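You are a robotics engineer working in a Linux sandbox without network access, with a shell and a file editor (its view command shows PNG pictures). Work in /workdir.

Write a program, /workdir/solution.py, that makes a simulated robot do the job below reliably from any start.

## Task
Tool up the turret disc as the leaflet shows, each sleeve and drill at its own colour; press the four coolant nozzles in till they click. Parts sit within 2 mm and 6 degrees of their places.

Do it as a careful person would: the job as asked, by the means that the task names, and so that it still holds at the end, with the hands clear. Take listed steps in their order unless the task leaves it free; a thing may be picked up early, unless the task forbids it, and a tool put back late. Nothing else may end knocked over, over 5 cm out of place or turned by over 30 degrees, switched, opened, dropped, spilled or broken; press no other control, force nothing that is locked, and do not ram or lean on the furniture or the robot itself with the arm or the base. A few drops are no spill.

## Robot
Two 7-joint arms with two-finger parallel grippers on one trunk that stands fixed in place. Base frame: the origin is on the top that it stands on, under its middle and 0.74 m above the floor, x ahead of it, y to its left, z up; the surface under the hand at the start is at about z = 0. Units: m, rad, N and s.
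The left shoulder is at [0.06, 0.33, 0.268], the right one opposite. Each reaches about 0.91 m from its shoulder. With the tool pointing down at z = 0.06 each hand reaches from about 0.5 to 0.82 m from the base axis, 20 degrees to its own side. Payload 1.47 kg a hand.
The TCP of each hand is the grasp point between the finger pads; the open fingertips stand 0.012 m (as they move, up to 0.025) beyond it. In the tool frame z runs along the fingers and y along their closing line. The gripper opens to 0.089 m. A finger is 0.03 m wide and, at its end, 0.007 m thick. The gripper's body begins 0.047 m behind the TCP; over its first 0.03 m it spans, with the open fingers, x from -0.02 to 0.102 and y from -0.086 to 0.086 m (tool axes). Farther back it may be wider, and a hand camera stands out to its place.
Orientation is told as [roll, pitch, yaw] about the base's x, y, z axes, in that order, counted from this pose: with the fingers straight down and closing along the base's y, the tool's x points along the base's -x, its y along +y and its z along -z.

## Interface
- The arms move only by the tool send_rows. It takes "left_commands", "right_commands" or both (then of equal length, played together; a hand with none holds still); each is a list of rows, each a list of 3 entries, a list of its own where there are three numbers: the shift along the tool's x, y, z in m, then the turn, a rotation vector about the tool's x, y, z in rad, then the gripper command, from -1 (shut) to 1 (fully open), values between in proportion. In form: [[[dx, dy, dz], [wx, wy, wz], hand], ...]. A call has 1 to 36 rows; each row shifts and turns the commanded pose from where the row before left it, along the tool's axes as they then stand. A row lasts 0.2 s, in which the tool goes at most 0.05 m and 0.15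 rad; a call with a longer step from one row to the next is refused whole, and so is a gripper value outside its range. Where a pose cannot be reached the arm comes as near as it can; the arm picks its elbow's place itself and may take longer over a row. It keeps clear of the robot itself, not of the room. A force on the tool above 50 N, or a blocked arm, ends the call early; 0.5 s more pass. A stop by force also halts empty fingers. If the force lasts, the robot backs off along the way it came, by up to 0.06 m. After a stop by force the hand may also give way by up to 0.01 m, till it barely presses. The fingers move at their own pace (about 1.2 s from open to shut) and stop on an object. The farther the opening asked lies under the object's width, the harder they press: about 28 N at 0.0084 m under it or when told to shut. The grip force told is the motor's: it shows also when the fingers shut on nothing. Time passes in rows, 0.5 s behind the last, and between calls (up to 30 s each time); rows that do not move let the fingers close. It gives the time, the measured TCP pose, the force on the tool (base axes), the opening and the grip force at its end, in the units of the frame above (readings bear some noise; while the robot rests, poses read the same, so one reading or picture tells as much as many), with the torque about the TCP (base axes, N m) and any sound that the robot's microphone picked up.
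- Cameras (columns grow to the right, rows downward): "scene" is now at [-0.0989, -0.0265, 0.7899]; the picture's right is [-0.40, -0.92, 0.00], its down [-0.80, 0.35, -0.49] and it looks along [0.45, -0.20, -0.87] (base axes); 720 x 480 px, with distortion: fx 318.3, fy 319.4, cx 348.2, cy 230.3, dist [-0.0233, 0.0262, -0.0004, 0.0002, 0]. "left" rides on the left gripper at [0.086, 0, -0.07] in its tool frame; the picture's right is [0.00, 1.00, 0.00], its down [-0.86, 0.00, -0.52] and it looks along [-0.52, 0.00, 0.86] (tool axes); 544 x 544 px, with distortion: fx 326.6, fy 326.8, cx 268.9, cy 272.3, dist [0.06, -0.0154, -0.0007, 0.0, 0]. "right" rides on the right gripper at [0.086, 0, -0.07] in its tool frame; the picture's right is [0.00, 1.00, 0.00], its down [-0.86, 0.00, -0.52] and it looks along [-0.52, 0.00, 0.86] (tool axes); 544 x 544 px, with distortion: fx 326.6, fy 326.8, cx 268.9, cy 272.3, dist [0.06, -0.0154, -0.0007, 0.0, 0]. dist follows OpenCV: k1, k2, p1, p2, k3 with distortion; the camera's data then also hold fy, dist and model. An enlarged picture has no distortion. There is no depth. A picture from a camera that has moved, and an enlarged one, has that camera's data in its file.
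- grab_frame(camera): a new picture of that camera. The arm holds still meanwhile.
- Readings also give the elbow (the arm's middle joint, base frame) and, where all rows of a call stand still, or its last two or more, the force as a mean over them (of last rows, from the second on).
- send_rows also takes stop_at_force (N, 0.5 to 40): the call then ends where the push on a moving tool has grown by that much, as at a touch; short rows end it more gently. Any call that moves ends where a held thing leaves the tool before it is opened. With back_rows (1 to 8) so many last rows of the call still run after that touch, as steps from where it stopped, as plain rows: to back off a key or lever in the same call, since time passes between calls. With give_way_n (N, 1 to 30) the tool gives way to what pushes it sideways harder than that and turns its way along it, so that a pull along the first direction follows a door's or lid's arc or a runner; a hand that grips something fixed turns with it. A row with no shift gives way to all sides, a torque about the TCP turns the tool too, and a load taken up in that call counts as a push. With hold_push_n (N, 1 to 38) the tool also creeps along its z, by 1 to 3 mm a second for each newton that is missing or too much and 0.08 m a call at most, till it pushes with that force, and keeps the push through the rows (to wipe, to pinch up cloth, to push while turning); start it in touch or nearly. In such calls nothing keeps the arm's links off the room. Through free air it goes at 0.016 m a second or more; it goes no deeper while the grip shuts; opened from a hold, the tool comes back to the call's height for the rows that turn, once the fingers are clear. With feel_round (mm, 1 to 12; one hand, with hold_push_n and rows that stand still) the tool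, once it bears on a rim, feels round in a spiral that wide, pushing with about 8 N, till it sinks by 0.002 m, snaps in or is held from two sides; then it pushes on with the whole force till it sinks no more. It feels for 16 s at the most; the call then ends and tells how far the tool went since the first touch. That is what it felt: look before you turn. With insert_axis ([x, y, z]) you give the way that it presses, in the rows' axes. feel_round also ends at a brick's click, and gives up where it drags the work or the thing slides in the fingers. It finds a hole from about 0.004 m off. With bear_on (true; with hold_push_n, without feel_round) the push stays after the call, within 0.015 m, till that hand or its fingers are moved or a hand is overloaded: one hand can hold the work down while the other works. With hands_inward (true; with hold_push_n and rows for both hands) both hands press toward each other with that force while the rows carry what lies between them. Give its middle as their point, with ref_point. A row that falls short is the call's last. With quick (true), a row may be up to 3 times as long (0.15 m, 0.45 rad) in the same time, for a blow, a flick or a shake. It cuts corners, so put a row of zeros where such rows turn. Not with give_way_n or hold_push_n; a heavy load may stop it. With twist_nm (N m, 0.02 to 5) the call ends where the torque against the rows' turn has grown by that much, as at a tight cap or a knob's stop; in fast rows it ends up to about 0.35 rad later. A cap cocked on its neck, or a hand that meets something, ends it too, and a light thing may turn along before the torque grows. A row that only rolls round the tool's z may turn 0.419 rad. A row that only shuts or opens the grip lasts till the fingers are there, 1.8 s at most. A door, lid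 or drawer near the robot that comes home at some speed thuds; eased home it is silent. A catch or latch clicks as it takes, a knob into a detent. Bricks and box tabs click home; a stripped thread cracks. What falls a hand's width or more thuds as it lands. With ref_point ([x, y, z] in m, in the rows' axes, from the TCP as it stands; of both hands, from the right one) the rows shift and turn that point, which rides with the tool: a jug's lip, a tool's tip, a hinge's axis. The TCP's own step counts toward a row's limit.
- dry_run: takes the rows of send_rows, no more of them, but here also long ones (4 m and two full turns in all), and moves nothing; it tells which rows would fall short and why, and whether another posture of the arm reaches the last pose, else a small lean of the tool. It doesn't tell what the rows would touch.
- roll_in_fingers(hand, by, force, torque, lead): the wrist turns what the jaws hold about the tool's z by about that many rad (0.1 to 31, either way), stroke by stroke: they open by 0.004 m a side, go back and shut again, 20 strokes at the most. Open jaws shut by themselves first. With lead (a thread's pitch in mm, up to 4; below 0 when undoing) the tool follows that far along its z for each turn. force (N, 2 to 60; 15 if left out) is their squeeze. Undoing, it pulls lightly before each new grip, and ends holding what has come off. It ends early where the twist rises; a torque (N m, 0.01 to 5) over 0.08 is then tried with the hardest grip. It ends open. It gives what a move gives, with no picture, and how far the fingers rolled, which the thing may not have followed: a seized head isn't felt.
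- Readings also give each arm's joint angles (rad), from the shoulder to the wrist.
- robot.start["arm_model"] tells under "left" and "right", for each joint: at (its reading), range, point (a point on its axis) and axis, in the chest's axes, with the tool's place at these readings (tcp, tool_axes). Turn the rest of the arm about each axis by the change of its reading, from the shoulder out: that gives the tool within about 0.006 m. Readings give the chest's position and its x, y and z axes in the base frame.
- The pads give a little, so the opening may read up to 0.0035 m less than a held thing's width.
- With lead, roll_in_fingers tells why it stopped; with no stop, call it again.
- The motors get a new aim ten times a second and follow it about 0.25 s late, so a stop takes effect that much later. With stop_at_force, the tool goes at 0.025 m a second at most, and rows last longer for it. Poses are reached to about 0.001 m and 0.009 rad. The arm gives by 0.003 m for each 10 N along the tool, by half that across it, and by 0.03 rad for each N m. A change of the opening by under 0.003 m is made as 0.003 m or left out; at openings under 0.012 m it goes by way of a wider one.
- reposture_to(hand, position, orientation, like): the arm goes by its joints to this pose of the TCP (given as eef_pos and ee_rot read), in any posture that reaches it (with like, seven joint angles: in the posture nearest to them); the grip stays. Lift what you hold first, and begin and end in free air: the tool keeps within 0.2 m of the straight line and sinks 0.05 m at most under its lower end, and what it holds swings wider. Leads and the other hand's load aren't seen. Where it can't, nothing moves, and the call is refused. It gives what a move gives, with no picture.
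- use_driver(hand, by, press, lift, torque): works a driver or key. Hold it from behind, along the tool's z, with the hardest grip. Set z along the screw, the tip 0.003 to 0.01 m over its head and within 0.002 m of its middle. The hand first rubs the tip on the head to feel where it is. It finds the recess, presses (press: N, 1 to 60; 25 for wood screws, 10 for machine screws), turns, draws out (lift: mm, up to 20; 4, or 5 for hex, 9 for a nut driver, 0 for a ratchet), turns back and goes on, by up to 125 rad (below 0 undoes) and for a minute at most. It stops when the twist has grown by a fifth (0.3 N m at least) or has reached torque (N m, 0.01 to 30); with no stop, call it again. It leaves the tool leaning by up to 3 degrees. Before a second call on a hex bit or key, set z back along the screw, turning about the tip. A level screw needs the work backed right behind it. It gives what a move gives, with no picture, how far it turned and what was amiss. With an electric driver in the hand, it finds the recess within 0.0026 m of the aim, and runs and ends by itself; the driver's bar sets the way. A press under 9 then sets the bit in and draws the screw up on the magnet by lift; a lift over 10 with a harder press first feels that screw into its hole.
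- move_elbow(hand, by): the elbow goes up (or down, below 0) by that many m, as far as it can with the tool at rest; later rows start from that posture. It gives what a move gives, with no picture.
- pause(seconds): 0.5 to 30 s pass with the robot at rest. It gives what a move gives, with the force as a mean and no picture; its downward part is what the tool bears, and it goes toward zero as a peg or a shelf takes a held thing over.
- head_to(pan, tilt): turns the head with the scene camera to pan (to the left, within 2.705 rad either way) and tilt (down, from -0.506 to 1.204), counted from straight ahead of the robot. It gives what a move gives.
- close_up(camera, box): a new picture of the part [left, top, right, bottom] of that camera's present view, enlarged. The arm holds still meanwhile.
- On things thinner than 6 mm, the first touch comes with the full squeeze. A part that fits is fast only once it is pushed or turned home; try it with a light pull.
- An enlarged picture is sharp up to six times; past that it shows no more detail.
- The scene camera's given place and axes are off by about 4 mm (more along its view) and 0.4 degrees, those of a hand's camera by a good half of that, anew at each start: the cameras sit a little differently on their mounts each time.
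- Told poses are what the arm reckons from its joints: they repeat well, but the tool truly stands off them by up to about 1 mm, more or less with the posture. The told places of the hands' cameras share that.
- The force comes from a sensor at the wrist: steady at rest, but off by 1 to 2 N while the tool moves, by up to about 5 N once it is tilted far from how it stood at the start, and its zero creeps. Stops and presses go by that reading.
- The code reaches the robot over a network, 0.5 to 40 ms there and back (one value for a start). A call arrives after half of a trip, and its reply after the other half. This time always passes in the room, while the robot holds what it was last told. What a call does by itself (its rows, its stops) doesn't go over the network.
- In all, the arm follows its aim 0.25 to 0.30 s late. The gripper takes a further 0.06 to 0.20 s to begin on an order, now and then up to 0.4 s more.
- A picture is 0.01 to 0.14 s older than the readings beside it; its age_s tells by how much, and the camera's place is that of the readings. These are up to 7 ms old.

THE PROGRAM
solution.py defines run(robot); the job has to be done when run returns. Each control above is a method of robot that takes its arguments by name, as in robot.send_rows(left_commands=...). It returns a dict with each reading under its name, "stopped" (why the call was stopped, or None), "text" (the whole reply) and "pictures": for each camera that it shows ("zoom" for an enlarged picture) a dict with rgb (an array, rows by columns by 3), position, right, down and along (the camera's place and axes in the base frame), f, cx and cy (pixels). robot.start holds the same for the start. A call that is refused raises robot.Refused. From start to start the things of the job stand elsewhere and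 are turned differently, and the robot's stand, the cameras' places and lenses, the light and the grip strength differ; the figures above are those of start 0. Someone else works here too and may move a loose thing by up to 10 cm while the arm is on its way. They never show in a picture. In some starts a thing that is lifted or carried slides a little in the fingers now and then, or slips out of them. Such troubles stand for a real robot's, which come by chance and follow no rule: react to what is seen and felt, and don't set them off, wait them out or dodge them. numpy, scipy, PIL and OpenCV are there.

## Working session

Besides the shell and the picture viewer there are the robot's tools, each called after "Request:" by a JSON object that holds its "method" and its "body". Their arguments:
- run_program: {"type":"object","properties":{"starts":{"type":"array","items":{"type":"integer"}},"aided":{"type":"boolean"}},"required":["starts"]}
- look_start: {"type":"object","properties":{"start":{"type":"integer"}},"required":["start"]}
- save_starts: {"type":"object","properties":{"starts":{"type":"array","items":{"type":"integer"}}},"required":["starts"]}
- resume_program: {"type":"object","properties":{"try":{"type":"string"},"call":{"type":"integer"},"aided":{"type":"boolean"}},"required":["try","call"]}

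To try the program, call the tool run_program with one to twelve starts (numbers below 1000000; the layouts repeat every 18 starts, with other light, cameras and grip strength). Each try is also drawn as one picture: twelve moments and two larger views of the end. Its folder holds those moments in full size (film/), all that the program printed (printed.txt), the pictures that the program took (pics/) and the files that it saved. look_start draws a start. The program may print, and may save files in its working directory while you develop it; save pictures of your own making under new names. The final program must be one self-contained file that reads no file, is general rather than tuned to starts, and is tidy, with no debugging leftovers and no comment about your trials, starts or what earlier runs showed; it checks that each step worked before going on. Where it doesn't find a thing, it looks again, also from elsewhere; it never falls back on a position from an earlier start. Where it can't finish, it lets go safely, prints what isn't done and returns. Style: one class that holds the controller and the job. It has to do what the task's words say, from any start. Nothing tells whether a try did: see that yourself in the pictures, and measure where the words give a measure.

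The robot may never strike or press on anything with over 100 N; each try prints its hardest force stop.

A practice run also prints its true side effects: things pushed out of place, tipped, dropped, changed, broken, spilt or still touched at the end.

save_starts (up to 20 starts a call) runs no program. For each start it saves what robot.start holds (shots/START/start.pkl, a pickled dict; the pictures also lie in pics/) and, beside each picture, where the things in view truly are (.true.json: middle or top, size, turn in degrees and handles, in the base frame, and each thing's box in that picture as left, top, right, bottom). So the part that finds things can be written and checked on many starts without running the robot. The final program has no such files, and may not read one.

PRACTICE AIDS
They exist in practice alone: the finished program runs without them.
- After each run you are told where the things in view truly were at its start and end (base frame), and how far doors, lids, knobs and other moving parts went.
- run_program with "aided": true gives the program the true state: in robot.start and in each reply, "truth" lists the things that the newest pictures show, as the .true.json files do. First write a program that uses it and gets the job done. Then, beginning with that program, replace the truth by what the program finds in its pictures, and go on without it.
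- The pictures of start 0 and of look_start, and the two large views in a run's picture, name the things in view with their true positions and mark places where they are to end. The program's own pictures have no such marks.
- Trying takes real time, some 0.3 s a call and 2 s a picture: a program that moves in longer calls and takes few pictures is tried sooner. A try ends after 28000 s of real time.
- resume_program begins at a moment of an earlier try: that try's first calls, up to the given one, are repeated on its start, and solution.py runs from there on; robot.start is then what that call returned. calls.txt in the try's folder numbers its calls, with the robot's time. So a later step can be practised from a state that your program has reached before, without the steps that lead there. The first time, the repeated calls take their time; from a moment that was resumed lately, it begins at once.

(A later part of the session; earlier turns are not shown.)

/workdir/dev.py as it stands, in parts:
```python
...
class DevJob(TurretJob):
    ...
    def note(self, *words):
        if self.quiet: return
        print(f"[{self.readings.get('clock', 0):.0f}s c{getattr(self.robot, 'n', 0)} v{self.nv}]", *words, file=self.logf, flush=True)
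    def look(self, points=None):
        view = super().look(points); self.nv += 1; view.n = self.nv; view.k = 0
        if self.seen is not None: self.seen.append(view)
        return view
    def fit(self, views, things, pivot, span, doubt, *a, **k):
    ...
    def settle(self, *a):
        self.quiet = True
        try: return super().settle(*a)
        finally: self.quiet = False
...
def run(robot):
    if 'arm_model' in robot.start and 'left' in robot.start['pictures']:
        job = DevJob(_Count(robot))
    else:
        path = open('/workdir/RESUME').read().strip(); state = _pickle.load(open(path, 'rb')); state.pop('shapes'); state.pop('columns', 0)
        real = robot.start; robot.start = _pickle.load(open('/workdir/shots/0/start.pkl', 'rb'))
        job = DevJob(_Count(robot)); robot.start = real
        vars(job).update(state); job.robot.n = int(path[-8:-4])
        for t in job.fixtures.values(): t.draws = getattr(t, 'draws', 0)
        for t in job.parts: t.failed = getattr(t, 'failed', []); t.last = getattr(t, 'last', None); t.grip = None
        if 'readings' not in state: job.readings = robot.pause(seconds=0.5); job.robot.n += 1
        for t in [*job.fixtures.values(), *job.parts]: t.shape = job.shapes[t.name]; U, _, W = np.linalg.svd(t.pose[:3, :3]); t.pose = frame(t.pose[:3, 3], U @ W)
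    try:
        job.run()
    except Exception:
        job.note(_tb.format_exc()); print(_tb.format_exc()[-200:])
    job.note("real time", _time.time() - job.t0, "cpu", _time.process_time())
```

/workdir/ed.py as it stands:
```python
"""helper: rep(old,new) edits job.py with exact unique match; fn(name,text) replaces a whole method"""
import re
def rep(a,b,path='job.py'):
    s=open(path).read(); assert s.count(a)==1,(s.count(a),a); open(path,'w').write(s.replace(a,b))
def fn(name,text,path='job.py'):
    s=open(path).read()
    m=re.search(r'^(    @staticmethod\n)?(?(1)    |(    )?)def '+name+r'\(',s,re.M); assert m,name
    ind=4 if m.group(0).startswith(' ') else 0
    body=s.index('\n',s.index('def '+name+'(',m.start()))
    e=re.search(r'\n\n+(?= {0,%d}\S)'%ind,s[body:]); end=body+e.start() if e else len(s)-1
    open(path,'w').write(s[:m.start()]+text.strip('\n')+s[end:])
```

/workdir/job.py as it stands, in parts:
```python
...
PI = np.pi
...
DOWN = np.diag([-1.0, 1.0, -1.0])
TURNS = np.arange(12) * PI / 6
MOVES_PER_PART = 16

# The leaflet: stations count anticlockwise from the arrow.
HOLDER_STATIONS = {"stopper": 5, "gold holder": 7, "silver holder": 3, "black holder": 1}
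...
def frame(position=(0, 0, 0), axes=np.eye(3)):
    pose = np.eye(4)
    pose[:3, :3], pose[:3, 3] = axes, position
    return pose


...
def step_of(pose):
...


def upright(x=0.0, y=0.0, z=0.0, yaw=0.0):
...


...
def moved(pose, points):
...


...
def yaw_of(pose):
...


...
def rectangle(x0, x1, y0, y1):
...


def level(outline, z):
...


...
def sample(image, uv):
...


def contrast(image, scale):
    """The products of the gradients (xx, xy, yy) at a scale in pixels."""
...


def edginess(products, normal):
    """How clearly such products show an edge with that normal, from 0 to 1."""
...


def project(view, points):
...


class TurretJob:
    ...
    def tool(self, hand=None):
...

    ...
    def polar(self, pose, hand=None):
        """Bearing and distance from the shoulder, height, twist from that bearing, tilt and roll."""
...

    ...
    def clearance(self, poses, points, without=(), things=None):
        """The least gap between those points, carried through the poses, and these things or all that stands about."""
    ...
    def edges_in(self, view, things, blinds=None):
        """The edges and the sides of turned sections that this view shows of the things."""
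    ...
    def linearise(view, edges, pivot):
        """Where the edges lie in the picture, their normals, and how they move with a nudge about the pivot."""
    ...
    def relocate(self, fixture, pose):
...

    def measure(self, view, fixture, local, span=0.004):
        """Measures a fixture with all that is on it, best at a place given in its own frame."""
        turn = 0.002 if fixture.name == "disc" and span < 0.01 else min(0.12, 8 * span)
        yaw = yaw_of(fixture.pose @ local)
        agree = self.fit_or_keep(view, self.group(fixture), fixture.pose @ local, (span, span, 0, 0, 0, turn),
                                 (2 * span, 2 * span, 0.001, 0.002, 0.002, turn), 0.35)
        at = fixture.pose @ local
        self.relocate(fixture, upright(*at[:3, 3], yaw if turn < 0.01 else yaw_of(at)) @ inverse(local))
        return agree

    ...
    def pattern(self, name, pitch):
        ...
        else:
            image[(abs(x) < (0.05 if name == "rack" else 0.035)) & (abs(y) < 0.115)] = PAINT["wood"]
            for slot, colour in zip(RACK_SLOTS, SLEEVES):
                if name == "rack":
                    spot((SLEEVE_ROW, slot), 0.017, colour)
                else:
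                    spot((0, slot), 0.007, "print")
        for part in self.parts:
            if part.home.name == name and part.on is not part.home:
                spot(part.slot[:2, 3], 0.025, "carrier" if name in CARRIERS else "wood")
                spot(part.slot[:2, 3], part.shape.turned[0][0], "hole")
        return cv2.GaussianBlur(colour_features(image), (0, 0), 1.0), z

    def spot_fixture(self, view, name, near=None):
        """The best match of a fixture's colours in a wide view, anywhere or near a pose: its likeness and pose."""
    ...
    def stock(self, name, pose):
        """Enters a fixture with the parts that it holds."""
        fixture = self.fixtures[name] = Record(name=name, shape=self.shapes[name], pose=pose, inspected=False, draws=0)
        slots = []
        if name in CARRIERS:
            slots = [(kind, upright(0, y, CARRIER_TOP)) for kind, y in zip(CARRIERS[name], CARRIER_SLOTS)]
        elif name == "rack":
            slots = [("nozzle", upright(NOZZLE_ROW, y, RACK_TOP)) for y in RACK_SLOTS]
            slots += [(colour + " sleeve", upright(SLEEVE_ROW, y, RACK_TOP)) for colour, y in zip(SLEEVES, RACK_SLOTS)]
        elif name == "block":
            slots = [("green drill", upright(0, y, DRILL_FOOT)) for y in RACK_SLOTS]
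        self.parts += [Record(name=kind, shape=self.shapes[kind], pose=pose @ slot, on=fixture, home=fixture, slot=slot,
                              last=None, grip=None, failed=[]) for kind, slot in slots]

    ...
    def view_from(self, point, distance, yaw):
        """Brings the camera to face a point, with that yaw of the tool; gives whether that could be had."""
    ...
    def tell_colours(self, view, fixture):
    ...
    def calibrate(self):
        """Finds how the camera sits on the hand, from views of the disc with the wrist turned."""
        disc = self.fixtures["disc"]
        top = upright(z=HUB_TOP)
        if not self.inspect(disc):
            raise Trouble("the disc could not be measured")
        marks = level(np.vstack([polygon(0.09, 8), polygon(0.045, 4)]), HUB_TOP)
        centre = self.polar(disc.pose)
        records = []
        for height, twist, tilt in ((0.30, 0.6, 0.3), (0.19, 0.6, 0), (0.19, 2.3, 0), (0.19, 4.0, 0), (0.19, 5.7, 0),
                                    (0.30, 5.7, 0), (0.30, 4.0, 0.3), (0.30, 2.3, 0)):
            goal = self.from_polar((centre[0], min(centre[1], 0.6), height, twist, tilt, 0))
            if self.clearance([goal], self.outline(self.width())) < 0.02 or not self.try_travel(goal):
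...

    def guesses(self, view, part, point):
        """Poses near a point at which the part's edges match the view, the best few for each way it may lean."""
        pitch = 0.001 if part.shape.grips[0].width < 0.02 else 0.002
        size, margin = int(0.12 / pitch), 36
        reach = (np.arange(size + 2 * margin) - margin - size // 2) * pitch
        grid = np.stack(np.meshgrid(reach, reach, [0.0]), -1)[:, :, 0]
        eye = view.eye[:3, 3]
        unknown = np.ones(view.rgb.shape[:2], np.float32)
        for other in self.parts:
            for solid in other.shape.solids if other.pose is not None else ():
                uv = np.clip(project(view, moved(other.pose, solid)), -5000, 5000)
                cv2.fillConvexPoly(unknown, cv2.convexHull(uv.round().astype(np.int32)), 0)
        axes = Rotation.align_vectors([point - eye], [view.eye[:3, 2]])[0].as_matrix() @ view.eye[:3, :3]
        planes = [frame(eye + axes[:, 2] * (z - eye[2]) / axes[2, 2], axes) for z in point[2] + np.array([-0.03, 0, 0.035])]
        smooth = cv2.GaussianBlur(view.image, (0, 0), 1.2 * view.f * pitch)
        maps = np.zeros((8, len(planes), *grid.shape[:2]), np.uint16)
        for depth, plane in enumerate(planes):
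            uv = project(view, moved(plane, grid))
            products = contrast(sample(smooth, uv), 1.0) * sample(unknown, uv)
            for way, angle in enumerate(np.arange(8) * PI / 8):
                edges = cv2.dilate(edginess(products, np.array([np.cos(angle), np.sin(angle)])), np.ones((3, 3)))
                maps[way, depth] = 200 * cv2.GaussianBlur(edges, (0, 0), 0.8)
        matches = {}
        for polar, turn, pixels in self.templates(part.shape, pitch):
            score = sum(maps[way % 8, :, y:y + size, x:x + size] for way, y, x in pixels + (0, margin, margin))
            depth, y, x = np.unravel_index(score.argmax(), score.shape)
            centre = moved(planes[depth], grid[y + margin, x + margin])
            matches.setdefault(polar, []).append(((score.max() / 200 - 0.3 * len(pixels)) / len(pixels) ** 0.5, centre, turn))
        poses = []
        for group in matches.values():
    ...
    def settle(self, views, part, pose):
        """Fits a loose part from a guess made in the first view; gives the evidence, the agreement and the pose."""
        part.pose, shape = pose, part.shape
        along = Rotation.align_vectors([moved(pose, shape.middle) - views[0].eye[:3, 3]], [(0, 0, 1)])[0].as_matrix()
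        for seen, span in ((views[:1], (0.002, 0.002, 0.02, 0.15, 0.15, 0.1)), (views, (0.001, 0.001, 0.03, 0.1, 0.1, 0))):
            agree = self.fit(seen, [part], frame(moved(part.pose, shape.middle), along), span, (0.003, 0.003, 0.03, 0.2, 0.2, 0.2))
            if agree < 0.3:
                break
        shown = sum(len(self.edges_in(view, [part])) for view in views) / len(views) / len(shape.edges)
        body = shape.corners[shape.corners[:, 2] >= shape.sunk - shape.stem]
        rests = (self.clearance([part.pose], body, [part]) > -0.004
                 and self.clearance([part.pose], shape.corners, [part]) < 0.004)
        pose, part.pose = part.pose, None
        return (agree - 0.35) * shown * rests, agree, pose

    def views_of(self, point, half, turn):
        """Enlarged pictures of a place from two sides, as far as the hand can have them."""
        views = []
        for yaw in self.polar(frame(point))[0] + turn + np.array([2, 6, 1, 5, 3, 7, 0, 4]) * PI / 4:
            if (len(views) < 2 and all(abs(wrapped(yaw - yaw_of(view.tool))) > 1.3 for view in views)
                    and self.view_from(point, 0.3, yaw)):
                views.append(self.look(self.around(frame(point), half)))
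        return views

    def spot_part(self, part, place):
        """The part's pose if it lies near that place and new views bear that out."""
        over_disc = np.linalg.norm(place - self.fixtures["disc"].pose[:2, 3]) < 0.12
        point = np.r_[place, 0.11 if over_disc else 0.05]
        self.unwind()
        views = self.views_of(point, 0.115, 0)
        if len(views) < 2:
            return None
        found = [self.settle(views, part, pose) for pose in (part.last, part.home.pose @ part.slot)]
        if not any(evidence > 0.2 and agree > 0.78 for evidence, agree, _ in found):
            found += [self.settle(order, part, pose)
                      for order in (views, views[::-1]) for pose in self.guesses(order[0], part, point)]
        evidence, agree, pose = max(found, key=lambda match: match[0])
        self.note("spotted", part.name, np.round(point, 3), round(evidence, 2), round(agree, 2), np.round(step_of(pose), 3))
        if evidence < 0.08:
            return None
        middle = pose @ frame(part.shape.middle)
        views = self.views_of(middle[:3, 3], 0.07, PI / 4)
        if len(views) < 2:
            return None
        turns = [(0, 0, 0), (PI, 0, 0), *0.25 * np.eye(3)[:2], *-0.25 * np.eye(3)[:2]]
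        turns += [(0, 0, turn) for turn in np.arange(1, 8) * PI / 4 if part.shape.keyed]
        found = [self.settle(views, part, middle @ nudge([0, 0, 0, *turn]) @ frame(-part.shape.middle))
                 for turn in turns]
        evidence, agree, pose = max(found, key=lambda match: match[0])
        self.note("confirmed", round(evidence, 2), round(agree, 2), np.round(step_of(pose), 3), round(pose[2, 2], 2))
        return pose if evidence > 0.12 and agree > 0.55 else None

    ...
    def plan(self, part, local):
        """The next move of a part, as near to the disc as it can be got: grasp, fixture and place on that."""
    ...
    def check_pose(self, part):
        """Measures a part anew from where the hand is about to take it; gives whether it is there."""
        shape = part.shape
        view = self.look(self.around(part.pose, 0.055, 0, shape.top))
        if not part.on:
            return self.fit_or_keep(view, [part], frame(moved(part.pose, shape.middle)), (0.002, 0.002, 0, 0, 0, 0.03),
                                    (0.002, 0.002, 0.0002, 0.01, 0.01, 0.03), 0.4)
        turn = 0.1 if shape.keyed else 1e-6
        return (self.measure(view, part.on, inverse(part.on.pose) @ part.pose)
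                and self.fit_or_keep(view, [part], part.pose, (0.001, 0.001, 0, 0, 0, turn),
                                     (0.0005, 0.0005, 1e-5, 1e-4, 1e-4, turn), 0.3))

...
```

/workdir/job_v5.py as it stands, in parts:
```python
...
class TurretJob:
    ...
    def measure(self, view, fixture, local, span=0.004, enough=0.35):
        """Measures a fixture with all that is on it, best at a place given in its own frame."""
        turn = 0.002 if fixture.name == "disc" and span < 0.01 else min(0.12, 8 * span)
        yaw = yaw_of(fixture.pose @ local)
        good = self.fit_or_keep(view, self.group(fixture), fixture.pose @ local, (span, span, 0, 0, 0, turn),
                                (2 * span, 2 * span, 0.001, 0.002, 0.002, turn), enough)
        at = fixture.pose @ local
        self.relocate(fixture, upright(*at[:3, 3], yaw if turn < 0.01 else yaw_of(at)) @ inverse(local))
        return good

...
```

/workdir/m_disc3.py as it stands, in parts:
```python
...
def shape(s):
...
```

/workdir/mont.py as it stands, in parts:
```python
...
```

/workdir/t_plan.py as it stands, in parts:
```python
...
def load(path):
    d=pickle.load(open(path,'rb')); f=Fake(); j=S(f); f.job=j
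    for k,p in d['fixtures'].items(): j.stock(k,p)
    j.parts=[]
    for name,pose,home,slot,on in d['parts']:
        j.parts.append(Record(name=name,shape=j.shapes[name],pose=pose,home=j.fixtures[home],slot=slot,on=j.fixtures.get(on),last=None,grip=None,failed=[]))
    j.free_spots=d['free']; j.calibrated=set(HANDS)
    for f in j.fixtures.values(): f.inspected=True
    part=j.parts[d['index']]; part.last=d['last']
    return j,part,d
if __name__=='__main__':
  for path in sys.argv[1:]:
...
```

```bash
cd /workdir; python3 - <<'EOF'
from ed import *
fn('inspect','''    def sightings(self, fixture):
        """Measurements of a fixture from side after side, best across its length: agreement, pose and view.

        A rack that was measured before, or that is not seen at once, may have been moved, so
        it is also looked for by its colours.
        """
        top, known = upright(z=fixture.shape.top), fixture.pose
        half_x, half_y = np.add(fixture.shape.half, 0.025)
        corners = level(rectangle(-half_x, half_x, -half_y, half_y), fixture.shape.top)
        across, bearing = yaw_of(known), self.polar(known)[0]
        doubtful = fixture.inspected
        for yaw in sorted((across + turn for turn in np.arange(8) * PI / 4),
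                          key=lambda yaw: 3 * abs(np.sin(yaw - across)) - np.cos(yaw - bearing)):
            if not self.view_from(moved(known, top[:3, 3]), 0.32, yaw):
                continue
            guesses, found = [known], []
            if doubtful:
                guesses.append(self.spot_fixture(self.look(), fixture.name, known)[1])
                self.note("respot", fixture.name, np.round(step_of(inverse(guesses[0]) @ guesses[1]), 3))
            for guess in guesses:
                self.relocate(fixture, guess)
                view = self.look(moved(guess, corners))
                found.append((self.measure(view, fixture, top, 0.02), fixture.pose, view))
            self.relocate(fixture, known)
            yield max(found, key=lambda match: match[0])
            doubtful = True

    def inspect(self, fixture):
        """Takes the first clear sighting of a fixture, or else the best one; gives whether there was any."""
        known, faint = fixture.pose, []

        def adopted(pose, view):
            self.relocate(fixture, pose)
            if self.tell_colours(view, fixture):
                fixture.inspected = True
                return True
            self.relocate(fixture, known)
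            return False

        for agree, pose, view in self.sightings(fixture):
            if agree > CLEAR and adopted(pose, view):
                return True
            faint += [(agree, pose, view)] * (agree > 0)
        return any(adopted(pose, view) for _, pose, view in sorted(faint, key=lambda match: -match[0]))
''')
rep('''MOVES_PER_PART = 16
''','''MOVES_PER_PART = 16
CLEAR, FAINT = 0.5, 0.35  # shares of a fixture's edges that agree with a picture
''')
rep('''    def measure(self, view, fixture, local, span=0.004):''','''    def measure(self, view, fixture, local, span=0.004, enough=FAINT):''')
rep('''(2 * span, 2 * span, 0.001, 0.002, 0.002, turn), 0.35)''','''(2 * span, 2 * span, 0.001, 0.002, 0.002, turn), enough)''')
rep('''            if part.home.name == name and part.on is not part.home:''','''            if part.home.name == name and part.on is not part.home and part.pose is not None:''')
rep('''        return (self.measure(view, part.on, inverse(part.on.pose) @ part.pose)
''','''        return (self.measure(view, part.on, inverse(part.on.pose) @ part.pose, enough=CLEAR if part.last is None else FAINT)
''')
rep('''        body = shape.corners[shape.corners[:, 2] >= shape.sunk - shape.stem]
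        rests = (self.clearance([part.pose], body, [part]) > -0.004''','''        body = shape.corners[shape.corners[:, 2] >= shape.sunk - shape.stem]
        rests = (self.clearance([part.pose], np.vstack([body, body * (0, 0, 1)]), [part]) > -0.004''')
rep('''    def views_of(self, point, half, turn):''','''    def shown_in(self, views, part, seat):
        """Whether both views show a round part standing in that seat."""
        shown = not part.shape.keyed
        for view in views:
            part.pose = seat
            shown = shown and self.fit([view], [part], seat, (0.002, 0.002, 0.002, 0, 0, 0),
                                       (0.001, 0.001, 0.001, 0.01, 0.01, 1e-6)) > 0.65
        part.pose = None
        return shown

    def views_of(self, point, half, turn):''')
rep('''        found = [self.settle(views, part, pose) for pose in (part.last, part.home.pose @ part.slot)]
''','''        seats = [fixture.pose @ local for fixture, local in ((part.home, part.slot), (self.fixtures["disc"], part.seat))
                 if local is not None and np.linalg.norm((fixture.pose @ local)[:2, 3] - place) < 0.07]
        for seat in seats:
            if self.shown_in(views, part, seat):
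                return seat
        found = [self.settle(views, part, pose) for pose in (part.last, *seats)]
''')
rep('''last=None, grip=None, failed=[]) for kind, slot in slots]''','''seat=None, last=None, grip=None, failed=[]) for kind, slot in slots]''')
rep('''        disc = self.fixtures["disc"]
        grasp, fixture, place = self.plan(part, local)
''','''        disc, part.seat = self.fixtures["disc"], local
        grasp, fixture, place = self.plan(part, local)
''')
rep("last=None,grip=None,failed=[]))","seat=None,last=None,grip=None,failed=[]))",'t_plan.py')
rep("t.grip = None\n","t.grip = None; t.seat = getattr(t, 'seat', None)\n",'dev.py')
EOF
cat > t_seat.py <<'EOF'
from t_plan import *
import collections
R=collections.defaultdict(list)
for path in sys.argv[1:]:
    j,part,d=load(path); j.__class__=TurretJob
    views=[Record(**v) for v in d['views'][:2]]
    if len(views)<2: continue
    for v in views: v.rgb=v.rgb.astype(np.float32); v.image=cv2.GaussianBlur(v.rgb,(0,0),0.7)*(120/max(np.percentile(v.rgb,75),20))
    for p in j.parts:
        if p.shape.keyed or p is part or not p.home.pose is not None: continue
        seat=p.home.pose@p.slot
        if np.linalg.norm(seat[:2,3]-d['place'])>0.07: continue
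        old=p.pose; a=[]
        for v in views:
            p.pose=seat; a.append(j.fit([v],[p],seat,(0.002,0.002,0.002,0,0,0),(0.001,0.001,0.001,0.01,0.01,1e-6)))
        p.pose=old; R[p.name if 'drill' in p.name else p.name.split()[-1],p.on is p.home].append(min(a))
for k in sorted(R): print(k,np.sort(np.round(R[k],2)))
EOF
python3 t_seat.py runs/031_start4/search*.pkl runs/029_*/search*.pkl
```

```text
('blue drill', True) [0.94 0.95]
('green drill', True) [0.71 0.81 0.84 0.84 0.88 0.88 0.9  0.92 0.92 0.92 0.93 0.93]
('nozzle', False) [0.1  0.11 0.12 0.12 0.13 0.14 0.2  0.74]
('nozzle', True) [0.73 0.75 0.75 0.76 0.78 0.78 0.79 0.83 0.83 0.83]
('red drill', False) [0.21 0.24 0.27]
('red drill', True) [0.91 0.91]
('sleeve', False) [0.16 0.17]
('sleeve', True) [0.76 0.77 0.78 0.78 0.78 0.79 0.79 0.79 0.8  0.8  0.81 0.81 0.82 0.82 0.83 0.83 0.83 0.84]
('stopper', False) [0.04]
('yellow drill', False) [0.16]
('yellow drill', True) [0.86 0.89 0.9  0.92 0.93 0.93 0.95]
```

```bash
cd /workdir; python3 - <<'EOF'
from ed import *
rep("(0.001, 0.001, 0.001, 0.01, 0.01, 1e-6)) > 0.65","(0.001, 0.001, 0.001, 0.01, 0.01, 1e-6)) > 0.6")
rep("path = open('/workdir/RESUME').read().strip();","path, *extra = open('/workdir/RESUME').read().strip().split('\\n');",'dev.py')
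rep("        for t in [*job.fixtures.values(), *job.parts]: t.shape = job.shapes[t.name];","        for t in [*job.fixtures.values(), *job.parts]: t.shape = job.shapes[t.name];",'dev.py')
rep("    try:\n        job.run()","        exec('\\n'.join(extra), globals(), dict(job=job, robot=robot))\n    try:\n        job.run()",'dev.py')
EOF
ls runs/031_start0/states; sed -n 178,186p runs/031_start0/calls.txt | cut -c1-150; python3 mont.py 1 1600 runs/031_start0/search_060.jpg runs/031_start0/search_062.jpg 2>&1 | tail -1; ls runs/031_start0/search*.jpg runs/031_start0/film
```

```text
0013.pkl
0149.pkl
0222.pkl
0281.pkl
178 287.5 s send_rows
179 289.4 s send_rows
180 289.5 s dry_run
181 291.3 s send_rows
182 293.4 s send_rows
183 293.5 s dry_run
184 295.4 s send_rows
185 295.5 s close_up
186 295.6 s close_up
runs/031_start0/search_023.jpg
runs/031_start0/search_037.jpg
runs/031_start0/search_049.jpg
runs/031_start0/search_058.jpg
runs/031_start0/search_060.jpg
runs/031_start0/search_062.jpg
runs/031_start0/search_066.jpg
runs/031_start0/search_074.jpg

runs/031_start0/film:
00_0s.png
01_29s.png
02_59s.png
03_83s.png
04_107s.png
05_138s.png
06_179s.png
07_224s.png
08_279s.png
09_334s.png
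10_421s.png
11_495s.png
```

```bash
cd /workdir; cat > RESUME <<'EOF'
/workdir/runs/031_start0/states/0149.pkl
job.readings = robot.pause(seconds=0.5); job.robot.n = 182; job.aim['right'] = job.tool()
p = [p for p in job.parts if p.name == 'nozzle'][1]; p.last = job.tool() @ upright(z=0.02) @ frame(axes=DOWN); p.pose = p.on = None; job.todo[1:] = []; job.todo[0][1:] = []
EOF
./build
```

```text
(no output)
```

Request:
{"method": "resume_program", "body": {"try": "031_start0", "call": 181, "aided": true}}

```text
start 0: the program ran to its end; ended at 1244 s after 296 calls; force stops 0; side effects: none; picture: runs/032_start0/film.png
truly, at the start (base frame, m): black roughing holder middle [0.303, -0.418, 0.035], turned -84.0 degrees; silver finishing holder middle [0.172, -0.054, 0.035], turned 97.0 degrees; gold threading holder middle [0.295, -0.039, 0.035], turned 97.0 degrees; orange blanking stopper middle [0.425, -0.388, 0.036], turned -84.0 degrees; boring holder middle [0.236, -0.062, 0.041], turned 97.0 degrees; boring holder middle [0.359, -0.046, 0.041], turned 97.0 degrees; boring holder middle [0.24, -0.412, 0.041], turned -84.0 degrees; boring holder middle [0.363, -0.398, 0.041], turned -84.0 degrees; green reducing sleeve middle [0.204, -0.543, 0.023], turned -87.0 degrees; machine reamer middle [0.224, 0.071, 0.063], turned -73.0 degrees; red reducing sleeve middle [0.26, -0.54, 0.023], turned -87.0 degrees; spotting drill middle [0.277, 0.088, 0.049], turned -73.0 degrees; yellow reducing sleeve middle [0.316, -0.536, 0.023], turned -87.0 degrees; core drill middle [0.331, 0.104, 0.054], turned -73.0 degrees; blue reducing sleeve middle [0.148, -0.546, 0.023], turned -87.0 degrees; stub drill middle [0.384, 0.121, 0.059], turned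 -73.0 degrees
truly, at the end (base frame, m): black roughing holder middle [0.303, -0.418, 0.035], turned -84.0 degrees; silver finishing holder middle [0.172, -0.052, 0.035], turned 99.0 degrees; gold threading holder middle [0.295, -0.035, 0.035], turned 99.0 degrees; orange blanking stopper middle [0.425, -0.388, 0.036], turned -84.0 degrees; boring holder middle [0.236, -0.06, 0.041], turned 99.0 degrees; boring holder middle [0.358, -0.04, 0.041], turned 98.0 degrees; boring holder middle [0.24, -0.412, 0.041], turned -84.0 degrees; boring holder middle [0.363, -0.398, 0.041], turned -84.0 degrees; green reducing sleeve middle [0.204, -0.543, 0.023], turned -87.0 degrees; machine reamer middle [0.224, 0.071, 0.063], turned -73.0 degrees; red reducing sleeve middle [0.26, -0.54, 0.023], turned -87.0 degrees; spotting drill middle [0.277, 0.088, 0.049], turned -73.0 degrees; core drill middle [0.331, 0.104, 0.054], turned -73.0 degrees; blue reducing sleeve middle [0.148, -0.546, 0.023], turned -87.0 degrees; stub drill middle [0.384, 0.121, 0.059], turned -73.0 degrees; coolant nozzle middle [0.313, -0.257, 0.088], turned 4.0 degrees
Stopped, as the nozzle is nowhere to be seen. Not done: nozzle.
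```

```bash
cd /workdir; cut -c1-160 runs/032_start0/log.txt | grep -v " fit " | head -40; python3 - <<'EOF'
import pickle,glob
seen=set()
for f in sorted(glob.glob('runs/032_start0/search*.pkl')):
    t=pickle.load(open(f,'rb'))['truth']
    for x in t or []:
        if 'nozzle' in str(x.get('name','')):
            k=str(x.get('middle'))
            if k not in seen: seen.add(k); print(f,x)
EOF
```

```text
[295s c185 v42] respot rack [-0.002  0.002  0.     0.    -0.    -0.   ]
[298s c190 v45] respot orange carrier [-0.008  0.002  0.     0.    -0.     0.   ]
[312s c198 v49] spotted nozzle [ 0.326 -0.463  0.05 ] 0.0 0.46 [ 0.312 -0.489  0.188 -0.027  0.076 -1.286]
[335s c204 v51] spotted nozzle [ 0.207 -0.593  0.05 ] -0.0 0.0 [ 0.326 -0.463  0.144 -0.007 -0.    -1.283]
[352s c210 v53] spotted nozzle [ 0.241 -0.463  0.05 ] -0.0 0.0 [ 0.326 -0.463  0.144 -0.007 -0.    -1.283]
[369s c216 v55] spotted nozzle [ 0.326 -0.548  0.05 ] -0.0 0.0 [ 0.326 -0.463  0.144 -0.007 -0.    -1.283]
[384s c222 v57] spotted nozzle [ 0.326 -0.378  0.05 ] -0.0 0.24 [ 0.319 -0.466  0.171 -0.079  0.133 -1.281]
[417s c228 v59] spotted nozzle [ 0.411 -0.463  0.05 ] 0.03 0.38 [ 0.497 -0.455  0.031 -0.382 -1.668  0.149]
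[436s c234 v61] spotted nozzle [ 0.241 -0.548  0.05 ] -0.0 0.0 [ 0.326 -0.463  0.144 -0.007 -0.    -1.283]
[454s c240 v63] spotted nozzle [ 0.241 -0.378  0.05 ] -0.0 0.0 [ 0.326 -0.463  0.144 -0.007 -0.    -1.283]
[468s c246 v65] spotted nozzle [ 0.411 -0.548  0.05 ] -0.0 0.0 [ 0.326 -0.463  0.144 -0.007 -0.    -1.283]
[485s c252 v67] spotted nozzle [ 0.411 -0.378  0.05 ] -0.0 0.0 [ 0.326 -0.463  0.144 -0.007 -0.    -1.283]
[508s c258 v69] spotted nozzle [ 0.156 -0.463  0.05 ] 0.01 0.36 [ 0.099 -0.389  0.037 -0.572  0.671 -1.971]
[531s c264 v71] spotted nozzle [ 0.326 -0.633  0.05 ] -0.0 0.0 [ 0.326 -0.463  0.144 -0.007 -0.    -1.283]
[545s c270 v73] spotted nozzle [ 0.326 -0.293  0.11 ] 0.01 0.37 [ 0.38  -0.224  0.078  0.806 -1.863  0.859]
[584s c276 v75] spotted nozzle [ 0.496 -0.463  0.05 ] 0.06 0.42 [ 0.504 -0.463  0.071  1.656 -1.51   1.444]
[604s c282 v77] spotted nozzle [ 0.156 -0.548  0.05 ] -0.0 0.0 [ 0.326 -0.463  0.144 -0.007 -0.    -1.283]
[622s c288 v79] spotted nozzle [ 0.241 -0.633  0.05 ] -0.0 0.0 [ 0.326 -0.463  0.144 -0.007 -0.    -1.283]
[639s c294 v81] spotted nozzle [ 0.241 -0.293  0.05 ] -0.0 0.0 [ 0.326 -0.463  0.144 -0.007 -0.    -1.283]
[672s c300 v83] spotted nozzle [ 0.411 -0.633  0.05 ] -0.0 0.0 [ 0.326 -0.463  0.144 -0.007 -0.    -1.283]
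[688s c306 v85] spotted nozzle [ 0.411 -0.293  0.11 ] -0.0 0.0 [ 0.326 -0.463  0.144 -0.007 -0.    -1.283]
[730s c312 v87] spotted nozzle [ 0.496 -0.548  0.05 ] 0.05 0.41 [ 0.507 -0.483  0.064 -0.377 -2.555 -1.098]
[761s c318 v89] spotted nozzle [ 0.496 -0.378  0.05 ] 0.1 0.47 [ 0.539 -0.311  0.08  -0.418 -0.726 -0.021]
[788s c324 v91] confirmed 0.0 0.47 [ 0.53  -0.291  0.025 -0.261 -1.184  0.168] 0.35
[805s c331 v93] spotted nozzle [ 0.156 -0.633  0.05 ] -0.0 0.0 [ 0.326 -0.463  0.144 -0.007 -0.    -1.283]
[823s c337 v95] spotted nozzle [ 0.496 -0.633  0.05 ] -0.0 0.0 [ 0.326 -0.463  0.144 -0.007 -0.    -1.283]
[835s c343 v97] spotted nozzle [ 0.496 -0.293  0.05 ] 0.12 0.48 [ 0.532 -0.32   0.077 -0.168 -1.474  0.779]
[866s c349 v99] confirmed -0.0 0.22 [ 0.534 -0.325  0.086 -0.537 -1.201  0.525] 0.27
[882s c356 v101] spotted nozzle [ 0.326 -0.718  0.05 ] -0.0 0.0 [ 0.326 -0.463  0.144 -0.007 -0.    -1.283]
[894s c362 v103] spotted nozzle [ 0.326 -0.208  0.11 ] -0.0 0.0 [ 0.326 -0.463  0.144 -0.007 -0.    -1.283]
[939s c372 v106] spotted nozzle [ 0.071 -0.548  0.05 ] -0.0 0.0 [ 0.326 -0.463  0.144 -0.007 -0.    -1.283]
[963s c382 v109] spotted nozzle [ 0.581 -0.378  0.05 ] -0.0 0.0 [ 0.326 -0.463  0.144 -0.007 -0.    -1.283]
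[981s c389 v111] spotted nozzle [ 0.241 -0.718  0.05 ] -0.0 0.0 [ 0.326 -0.463  0.144 -0.007 -0.    -1.283]
[993s c395 v113] spotted nozzle [ 0.241 -0.208  0.11 ] -0.0 0.0 [ 0.326 -0.463  0.144 -0.007 -0.    -1.283]
[1038s c402 v115] spotted nozzle [ 0.411 -0.718  0.05 ] -0.0 0.0 [ 0.326 -0.463  0.144 -0.007 -0.    -1.283]
[1049s c408 v117] spotted nozzle [ 0.411 -0.208  0.11 ] 0.03 0.39 [ 0.415 -0.272  0.088  0.17  -2.566  0.845]
[1090s c415 v118] respot disc [ 0.004 -0.004  0.    -0.    -0.    -0.   ]
[1118s c438 v127] calibrated 7 [-0.28  1.29 -2.85 -3.53 -3.18 -0.68 -0.73  1.14 -0.71 -0.6  -0.43  0.26] 0.29
[1123s c442 v128] left hand would fall short: row 13, 14, 15, 16, 17, 18, 19, 20, 21, 22, 23, 24, 25, 26, 27 (row 13: the arm would meet the other arm; short by
[1123s c443 v128] left hand would fall short: row 23, 24, 25, 26, 27, 28, 29, 30, 31, 32, 33, 34, 35 (row 23: the arm would meet the other arm; short by 0.003 m
```

```bash
cd /workdir; python3 - <<'EOF'
import pickle,glob
seen=set()
fs=sorted(glob.glob('runs/032_start0/search*.pkl'))+sorted(glob.glob('runs/031_start0/search*.pkl'))
t=pickle.load(open(fs[0],'rb'))['truth']; print(type(t), str(t)[:400])
for f in fs:
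    t=pickle.load(open(f,'rb'))['truth']
    for x in (t.values() if isinstance(t,dict) else t or []):
        for y in (x if isinstance(x,list) else [x]):
            if 'nozzle' in str(y):
                k=str(y)[:110]
                if k not in seen: seen.add(k); print(f,k)
EOF
grep -E "^18[1-4] " runs/031_start0/replies.txt | cut -c1-600; ls runs/032_start0/pics | head -5; grep -l nozzle runs/032_start0/pics/*.true.json 2>/dev/null | wc -l
```

```text
<class 'list'> [{'name': 'black roughing holder', 'centre': [0.303, -0.418, 0.035], 'size': [0.072, 0.046, 0.058], 'yaw': -84.0, 'tilt': 0, 'foot_top_z': [0.006, 0.064]}, {'name': 'silver finishing holder', 'centre': [0.172, -0.052, 0.035], 'size': [0.08, 0.046, 0.058], 'yaw': 99.0, 'tilt': 0, 'foot_top_z': [0.006, 0.064]}, {'name': 'gold threading holder', 'centre': [0.295, -0.035, 0.035], 'size': [0.076, 0.046
181 send_rows right {'right_commands': 17} 291.3 [0.3261, -0.4628, 0.1638] [-0.005, -0.003, -1.283] F [0.1, -0.1, 0.0] w 0.0 22.8 j [-0.182, -0.545, -0.272, 2.717, -0.178, 0.962, -2.173] stopped in row 7 (right hand): the held thing left the tool; the commanded pose is now the measured one ['heard: thud', 'stopped in row 7 (right hand): the held thing left the tool; the commanded pose is now the measured one']
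182 send_rows right {'right_commands': 8} 293.4 [0.3263, -0.4622, 0.2332] [-0.005, -0.003, -1.283] F [0.2, -0.2, 0.0] w 0.0 22.7 j [-0.168, -0.63, -0.246, 2.566, -0.161, 1.196, -2.168] None []
183 dry_run right {'right_commands': 5} None None None F None w None None j None None ['every row is in reach']
184 send_rows right {'right_commands': 7} 295.4 [0.2322, -0.5111, 0.2445] [-0.004, 0.0, -1.515] F [0.2, -0.1, 0.1] w 0.0889 0.0 j [-0.374, -0.866, -0.333, 2.642, -0.262, 1.346, -2.161] None []
218_zoom.json
218_zoom.png
219_zoom.json
219_zoom.png
220_zoom.json
0
```

```bash
cd /workdir; ls runs/032_start0/pics/*.png | head -8; python3 mont.py 3 640 $(ls runs/032_start0/pics/*.png | sed -n '1p;4p;7p;8p') $(ls runs/032_start0/film/* | tail -2)
```

```text
runs/032_start0/pics/218_zoom.png
runs/032_start0/pics/219_zoom.png
runs/032_start0/pics/220_zoom.png
runs/032_start0/pics/223_zoom.png
runs/032_start0/pics/224_zoom.png
runs/032_start0/pics/225_zoom.png
runs/032_start0/pics/228_zoom.png
runs/032_start0/pics/232_zoom.png
```

View /workdir/v/a.png

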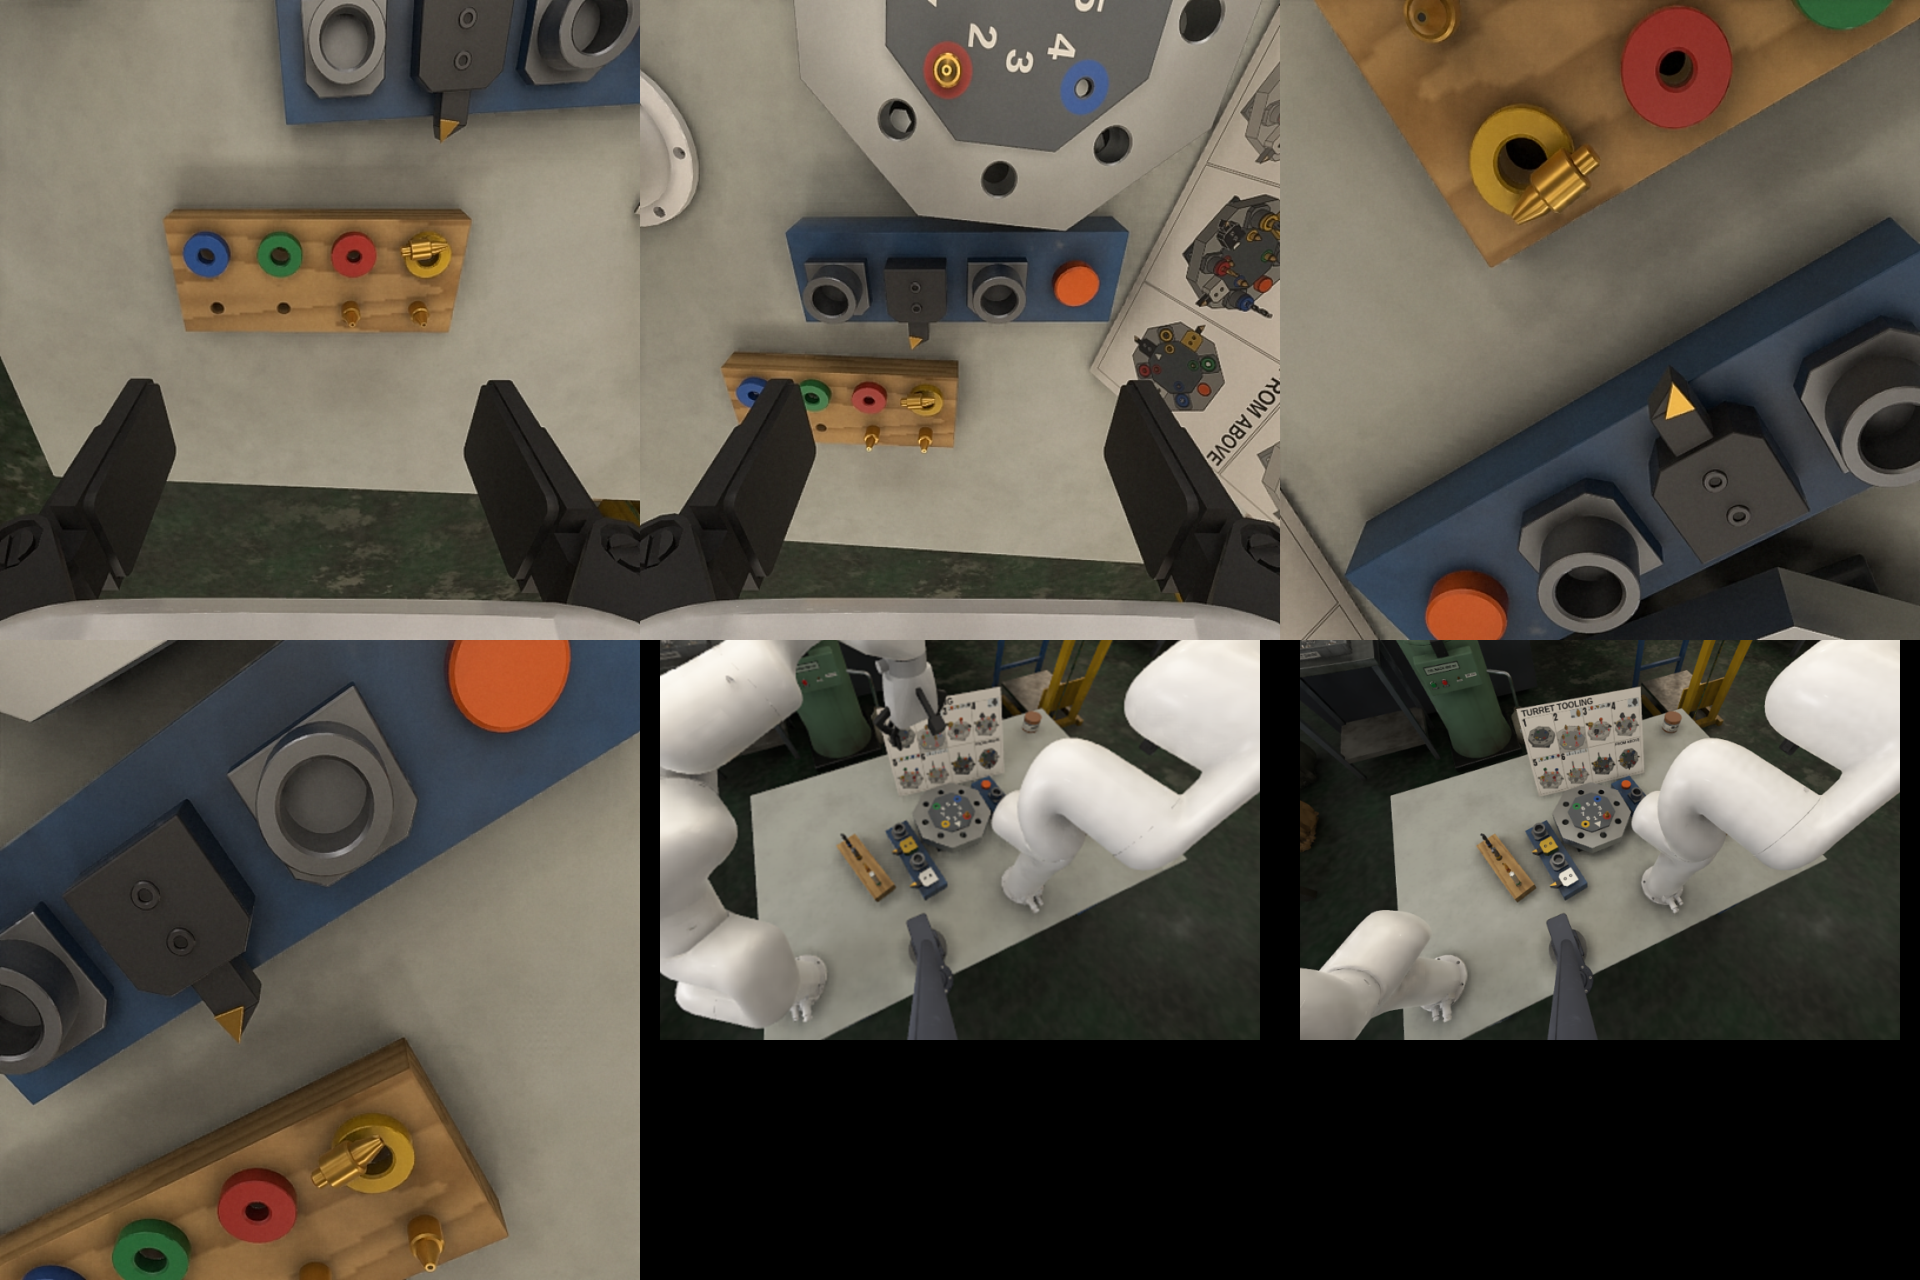

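```bash
cd /workdir; cp job.py job_v9.py; python3 - <<'EOF'
from ed import *
rep('''        unknown = np.ones(view.rgb.shape[:2], np.float32)
        for other in self.parts:
            for solid in other.shape.solids if other.pose is not None else ():
                uv = np.clip(project(view, moved(other.pose, solid)), -5000, 5000)
                cv2.fillConvexPoly(unknown, cv2.convexHull(uv.round().astype(np.int32)), 0)
''','''        normals = [np.array([np.cos(angle), np.sin(angle)]) for angle in np.arange(8) * PI / 8]
        unknown = self.unexplained(view, normals, 4.5 * view.f * pitch)
''')
rep('''            products = contrast(sample(smooth, uv), 1.0) * sample(unknown, uv)
            for way, angle in enumerate(np.arange(8) * PI / 8):
                edges = cv2.dilate(edginess(products, np.array([np.cos(angle), np.sin(angle)])), np.ones((3, 3)))
''','''            products = contrast(sample(smooth, uv), 1.0)
            for way, normal in enumerate(normals):
                edges = cv2.dilate(edginess(products * sample(unknown[way], uv), normal), np.ones((3, 3)))
''')
rep('''    def guesses(self, view, part, point):''','''    def unexplained(self, view, normals, reach):
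        """For each normal, a mask of the pixels that are not within reach of such an edge of a known thing."""
        edges = self.edges_in(view, [thing for thing in (*self.fixtures.values(), *self.parts) if thing.pose is not None])
        uv, across, _ = self.linearise(view, edges, np.eye(4))
        masks = []
        for normal in normals:
            mask = np.ones(view.rgb.shape[:2], np.uint8)
            columns, lines = uv[np.abs(across @ normal) > 0.9].round().astype(int).T
            mask[lines, columns] = 0
            masks.append((cv2.distanceTransform(mask, cv2.DIST_L2, 3) > reach).astype(np.float32))
        return masks

    def guesses(self, view, part, point):''')
EOF
cat > t_find.py <<'EOF'
"""offline: the finder's first stage (and second where recorded) on recorded searches"""
from t_plan import *
def prep(d):
    V=[Record(**v) for v in d['views']]
    for v in V: v.rgb=v.rgb.astype(np.float32); v.image=cv2.GaussianBlur(v.rgb,(0,0),0.7)*(120/max(np.percentile(v.rgb,75),20))
    return V
class F(TurretJob):
    def unwind(s): pass
    def views_of(s,*a): return s.V.pop(0) if s.V else []
    def note(s,*w):
        if w[0] in('spotted','confirmed'): s.out.append(w)
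if __name__=='__main__':
  for path in sys.argv[1:]:
    j,part,d=load(path); j.__class__=F; V=prep(d); j.V=[V[:2],V[2:4]]; j.out=[]
    slot=part.home.pose@part.slot
    if len(V)<2 or d['pose'] is not None and np.linalg.norm((d['pose']-slot)[:3,3])<0.003: continue
    t=time.time(); pose=j.spot_part(part,d['place'])
    s=' '.join(f"{w[0][:4]} {w[-3 if w[0]=='spotted' else 1]:.2f}/{w[-2 if w[0]=='spotted' else 2]:.2f}" for w in j.out)
    at=j.out[0][-1][:3] if j.out else None
    m=lambda p: moved(p,part.shape.middle)
    print(path[5:-4].replace('search_',''),part.name,s,at,'old',None if d['pose'] is None else d['pose'][:3,3],
          'diff',None if pose is None or d['pose'] is None else (round(np.linalg.norm(m(pose)-m(d['pose']))*1000,1),round(pose[:3,2]@d['pose'][:3,2],2)),'t',round(time.time()-t),flush=True)
EOF
(python3 t_find.py runs/032_start0/search_0[45]*.pkl runs/029_start0/search*.pkl runs/029_start9/search*.pkl > v/f1.txt 2>&1 &) ; python3 t_find.py runs/029_start2/search_{022,039,067,080,153,161,183}.pkl runs/029_start5/search_{023,051,077,222}.pkl 2>&1 | cut -c1-170; sleep 100; cut -c1-170 v/f1.txt
```

```text
029_start2/022 nozzle spot 0.40/0.81 conf 0.25/0.64 [ 0.328 -0.644  0.036] old [ 0.328 -0.644  0.035] diff (np.float64(0.0), np.float64(1.0)) t 20
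029_start2/039 stopper spot 0.39/0.87 conf 0.41/0.88 [ 0.352 -0.441  0.052] old [ 0.352 -0.441  0.053] diff (np.float64(0.0), np.float64(1.0)) t 32
029_start2/067 black holder spot 0.42/0.90 conf 0.26/0.70 [ 0.181 -0.505  0.024] old [ 0.181 -0.504  0.024] diff (np.float64(0.4), np.float64(1.0)) t 66
029_start2/080 boring holder spot 0.27/0.81 conf 0.10/0.52 [ 0.319 -0.055  0.036] old None diff None t 65
029_start2/153 boring holder spot 0.22/0.78 conf 0.17/0.69 [ 0.32  -0.055  0.035] old [ 0.32  -0.055  0.036] diff (np.float64(0.3), np.float64(1.0)) t 63
029_start2/161 boring holder spot 0.33/0.81 conf 0.32/0.79 [0.236 0.026 0.063] old [0.236 0.026 0.063] diff (np.float64(0.0), np.float64(1.0)) t 11
029_start2/183 blue sleeve spot 0.41/0.87 conf 0.40/0.87 [ 0.312 -0.591  0.04 ] old [ 0.313 -0.591  0.041] diff (np.float64(0.0), np.float64(1.0)) t 40
029_start5/023 nozzle spot 0.40/0.79 conf 0.38/0.78 [ 0.343 -0.618  0.033] old [ 0.343 -0.618  0.032] diff (np.float64(0.0), np.float64(1.0)) t 24
029_start5/051 stopper spot 0.38/0.86 conf 0.44/0.91 [ 0.38  -0.463  0.053] old [ 0.38  -0.463  0.053] diff (np.float64(0.0), np.float64(1.0)) t 29
029_start5/077 gold holder spot 0.21/0.75 conf 0.17/0.65 [ 0.365 -0.052  0.064] old [ 0.365 -0.052  0.064] diff (np.float64(0.2), np.float64(1.0)) t 76
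029_start5/222 blue sleeve spot 0.30/0.74 conf 0.21/0.61 [ 0.345 -0.569  0.04 ] old [ 0.345 -0.569  0.041] diff (np.float64(0.0), np.float64(1.0)) t 38
032_start0/049 nozzle spot 0.41/0.81 [ 0.299 -0.529  0.045] old None diff None t 28
032_start0/051 nozzle spot -0.00/0.00 [ 0.326 -0.463  0.144] old None diff None t 6
032_start0/053 nozzle spot -0.00/0.00 [ 0.326 -0.463  0.144] old None diff None t 20
032_start0/055 nozzle spot 0.43/0.83 [ 0.318 -0.586  0.028] old None diff None t 29
032_start0/057 nozzle spot -0.00/0.24 [ 0.319 -0.466  0.171] old None diff None t 19
032_start0/059 nozzle spot 0.01/0.36 [ 0.321 -0.516  0.049] old None diff None t 29
029_start0/028 nozzle spot 0.46/0.84 conf 0.39/0.79 [ 0.196 -0.664  0.008] old [ 0.196 -0.664  0.007] diff (np.float64(0.0), np.float64(1.0)) t 18
029_start0/033 nozzle spot 0.40/0.76 conf 0.38/0.77 [0.525 0.022 0.004] old [0.525 0.022 0.007] diff (np.float64(0.0), np.float64(1.0)) t 30
029_start9/022 nozzle spot 0.39/0.79 conf 0.23/0.61 [ 0.27  -0.651  0.035] old [ 0.27  -0.651  0.036] diff (np.float64(0.0), np.float64(1.0)) t 3
029_start9/050 gold holder spot -0.00/0.15 [ 0.364 -0.012  0.131] old None diff None t 61
029_start9/052 gold holder spot 0.28/0.82 [ 0.226 -0.011  0.039] old None diff None t 57
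029_start9/054 gold holder spot -0.00/0.29 [ 0.348 -0.009  0.094] old None diff None t 53
029_start9/056 gold holder spot 0.17/0.61 [0.288 0.145 0.024] old None diff None t 63
029_start9/058 gold holder spot -0.00/0.21 [ 0.354 -0.014  0.103] old None diff None t 49
029_start9/060 gold holder spot -0.00/0.00 [ 0.349 -0.006  0.096] old None diff None t 55
```

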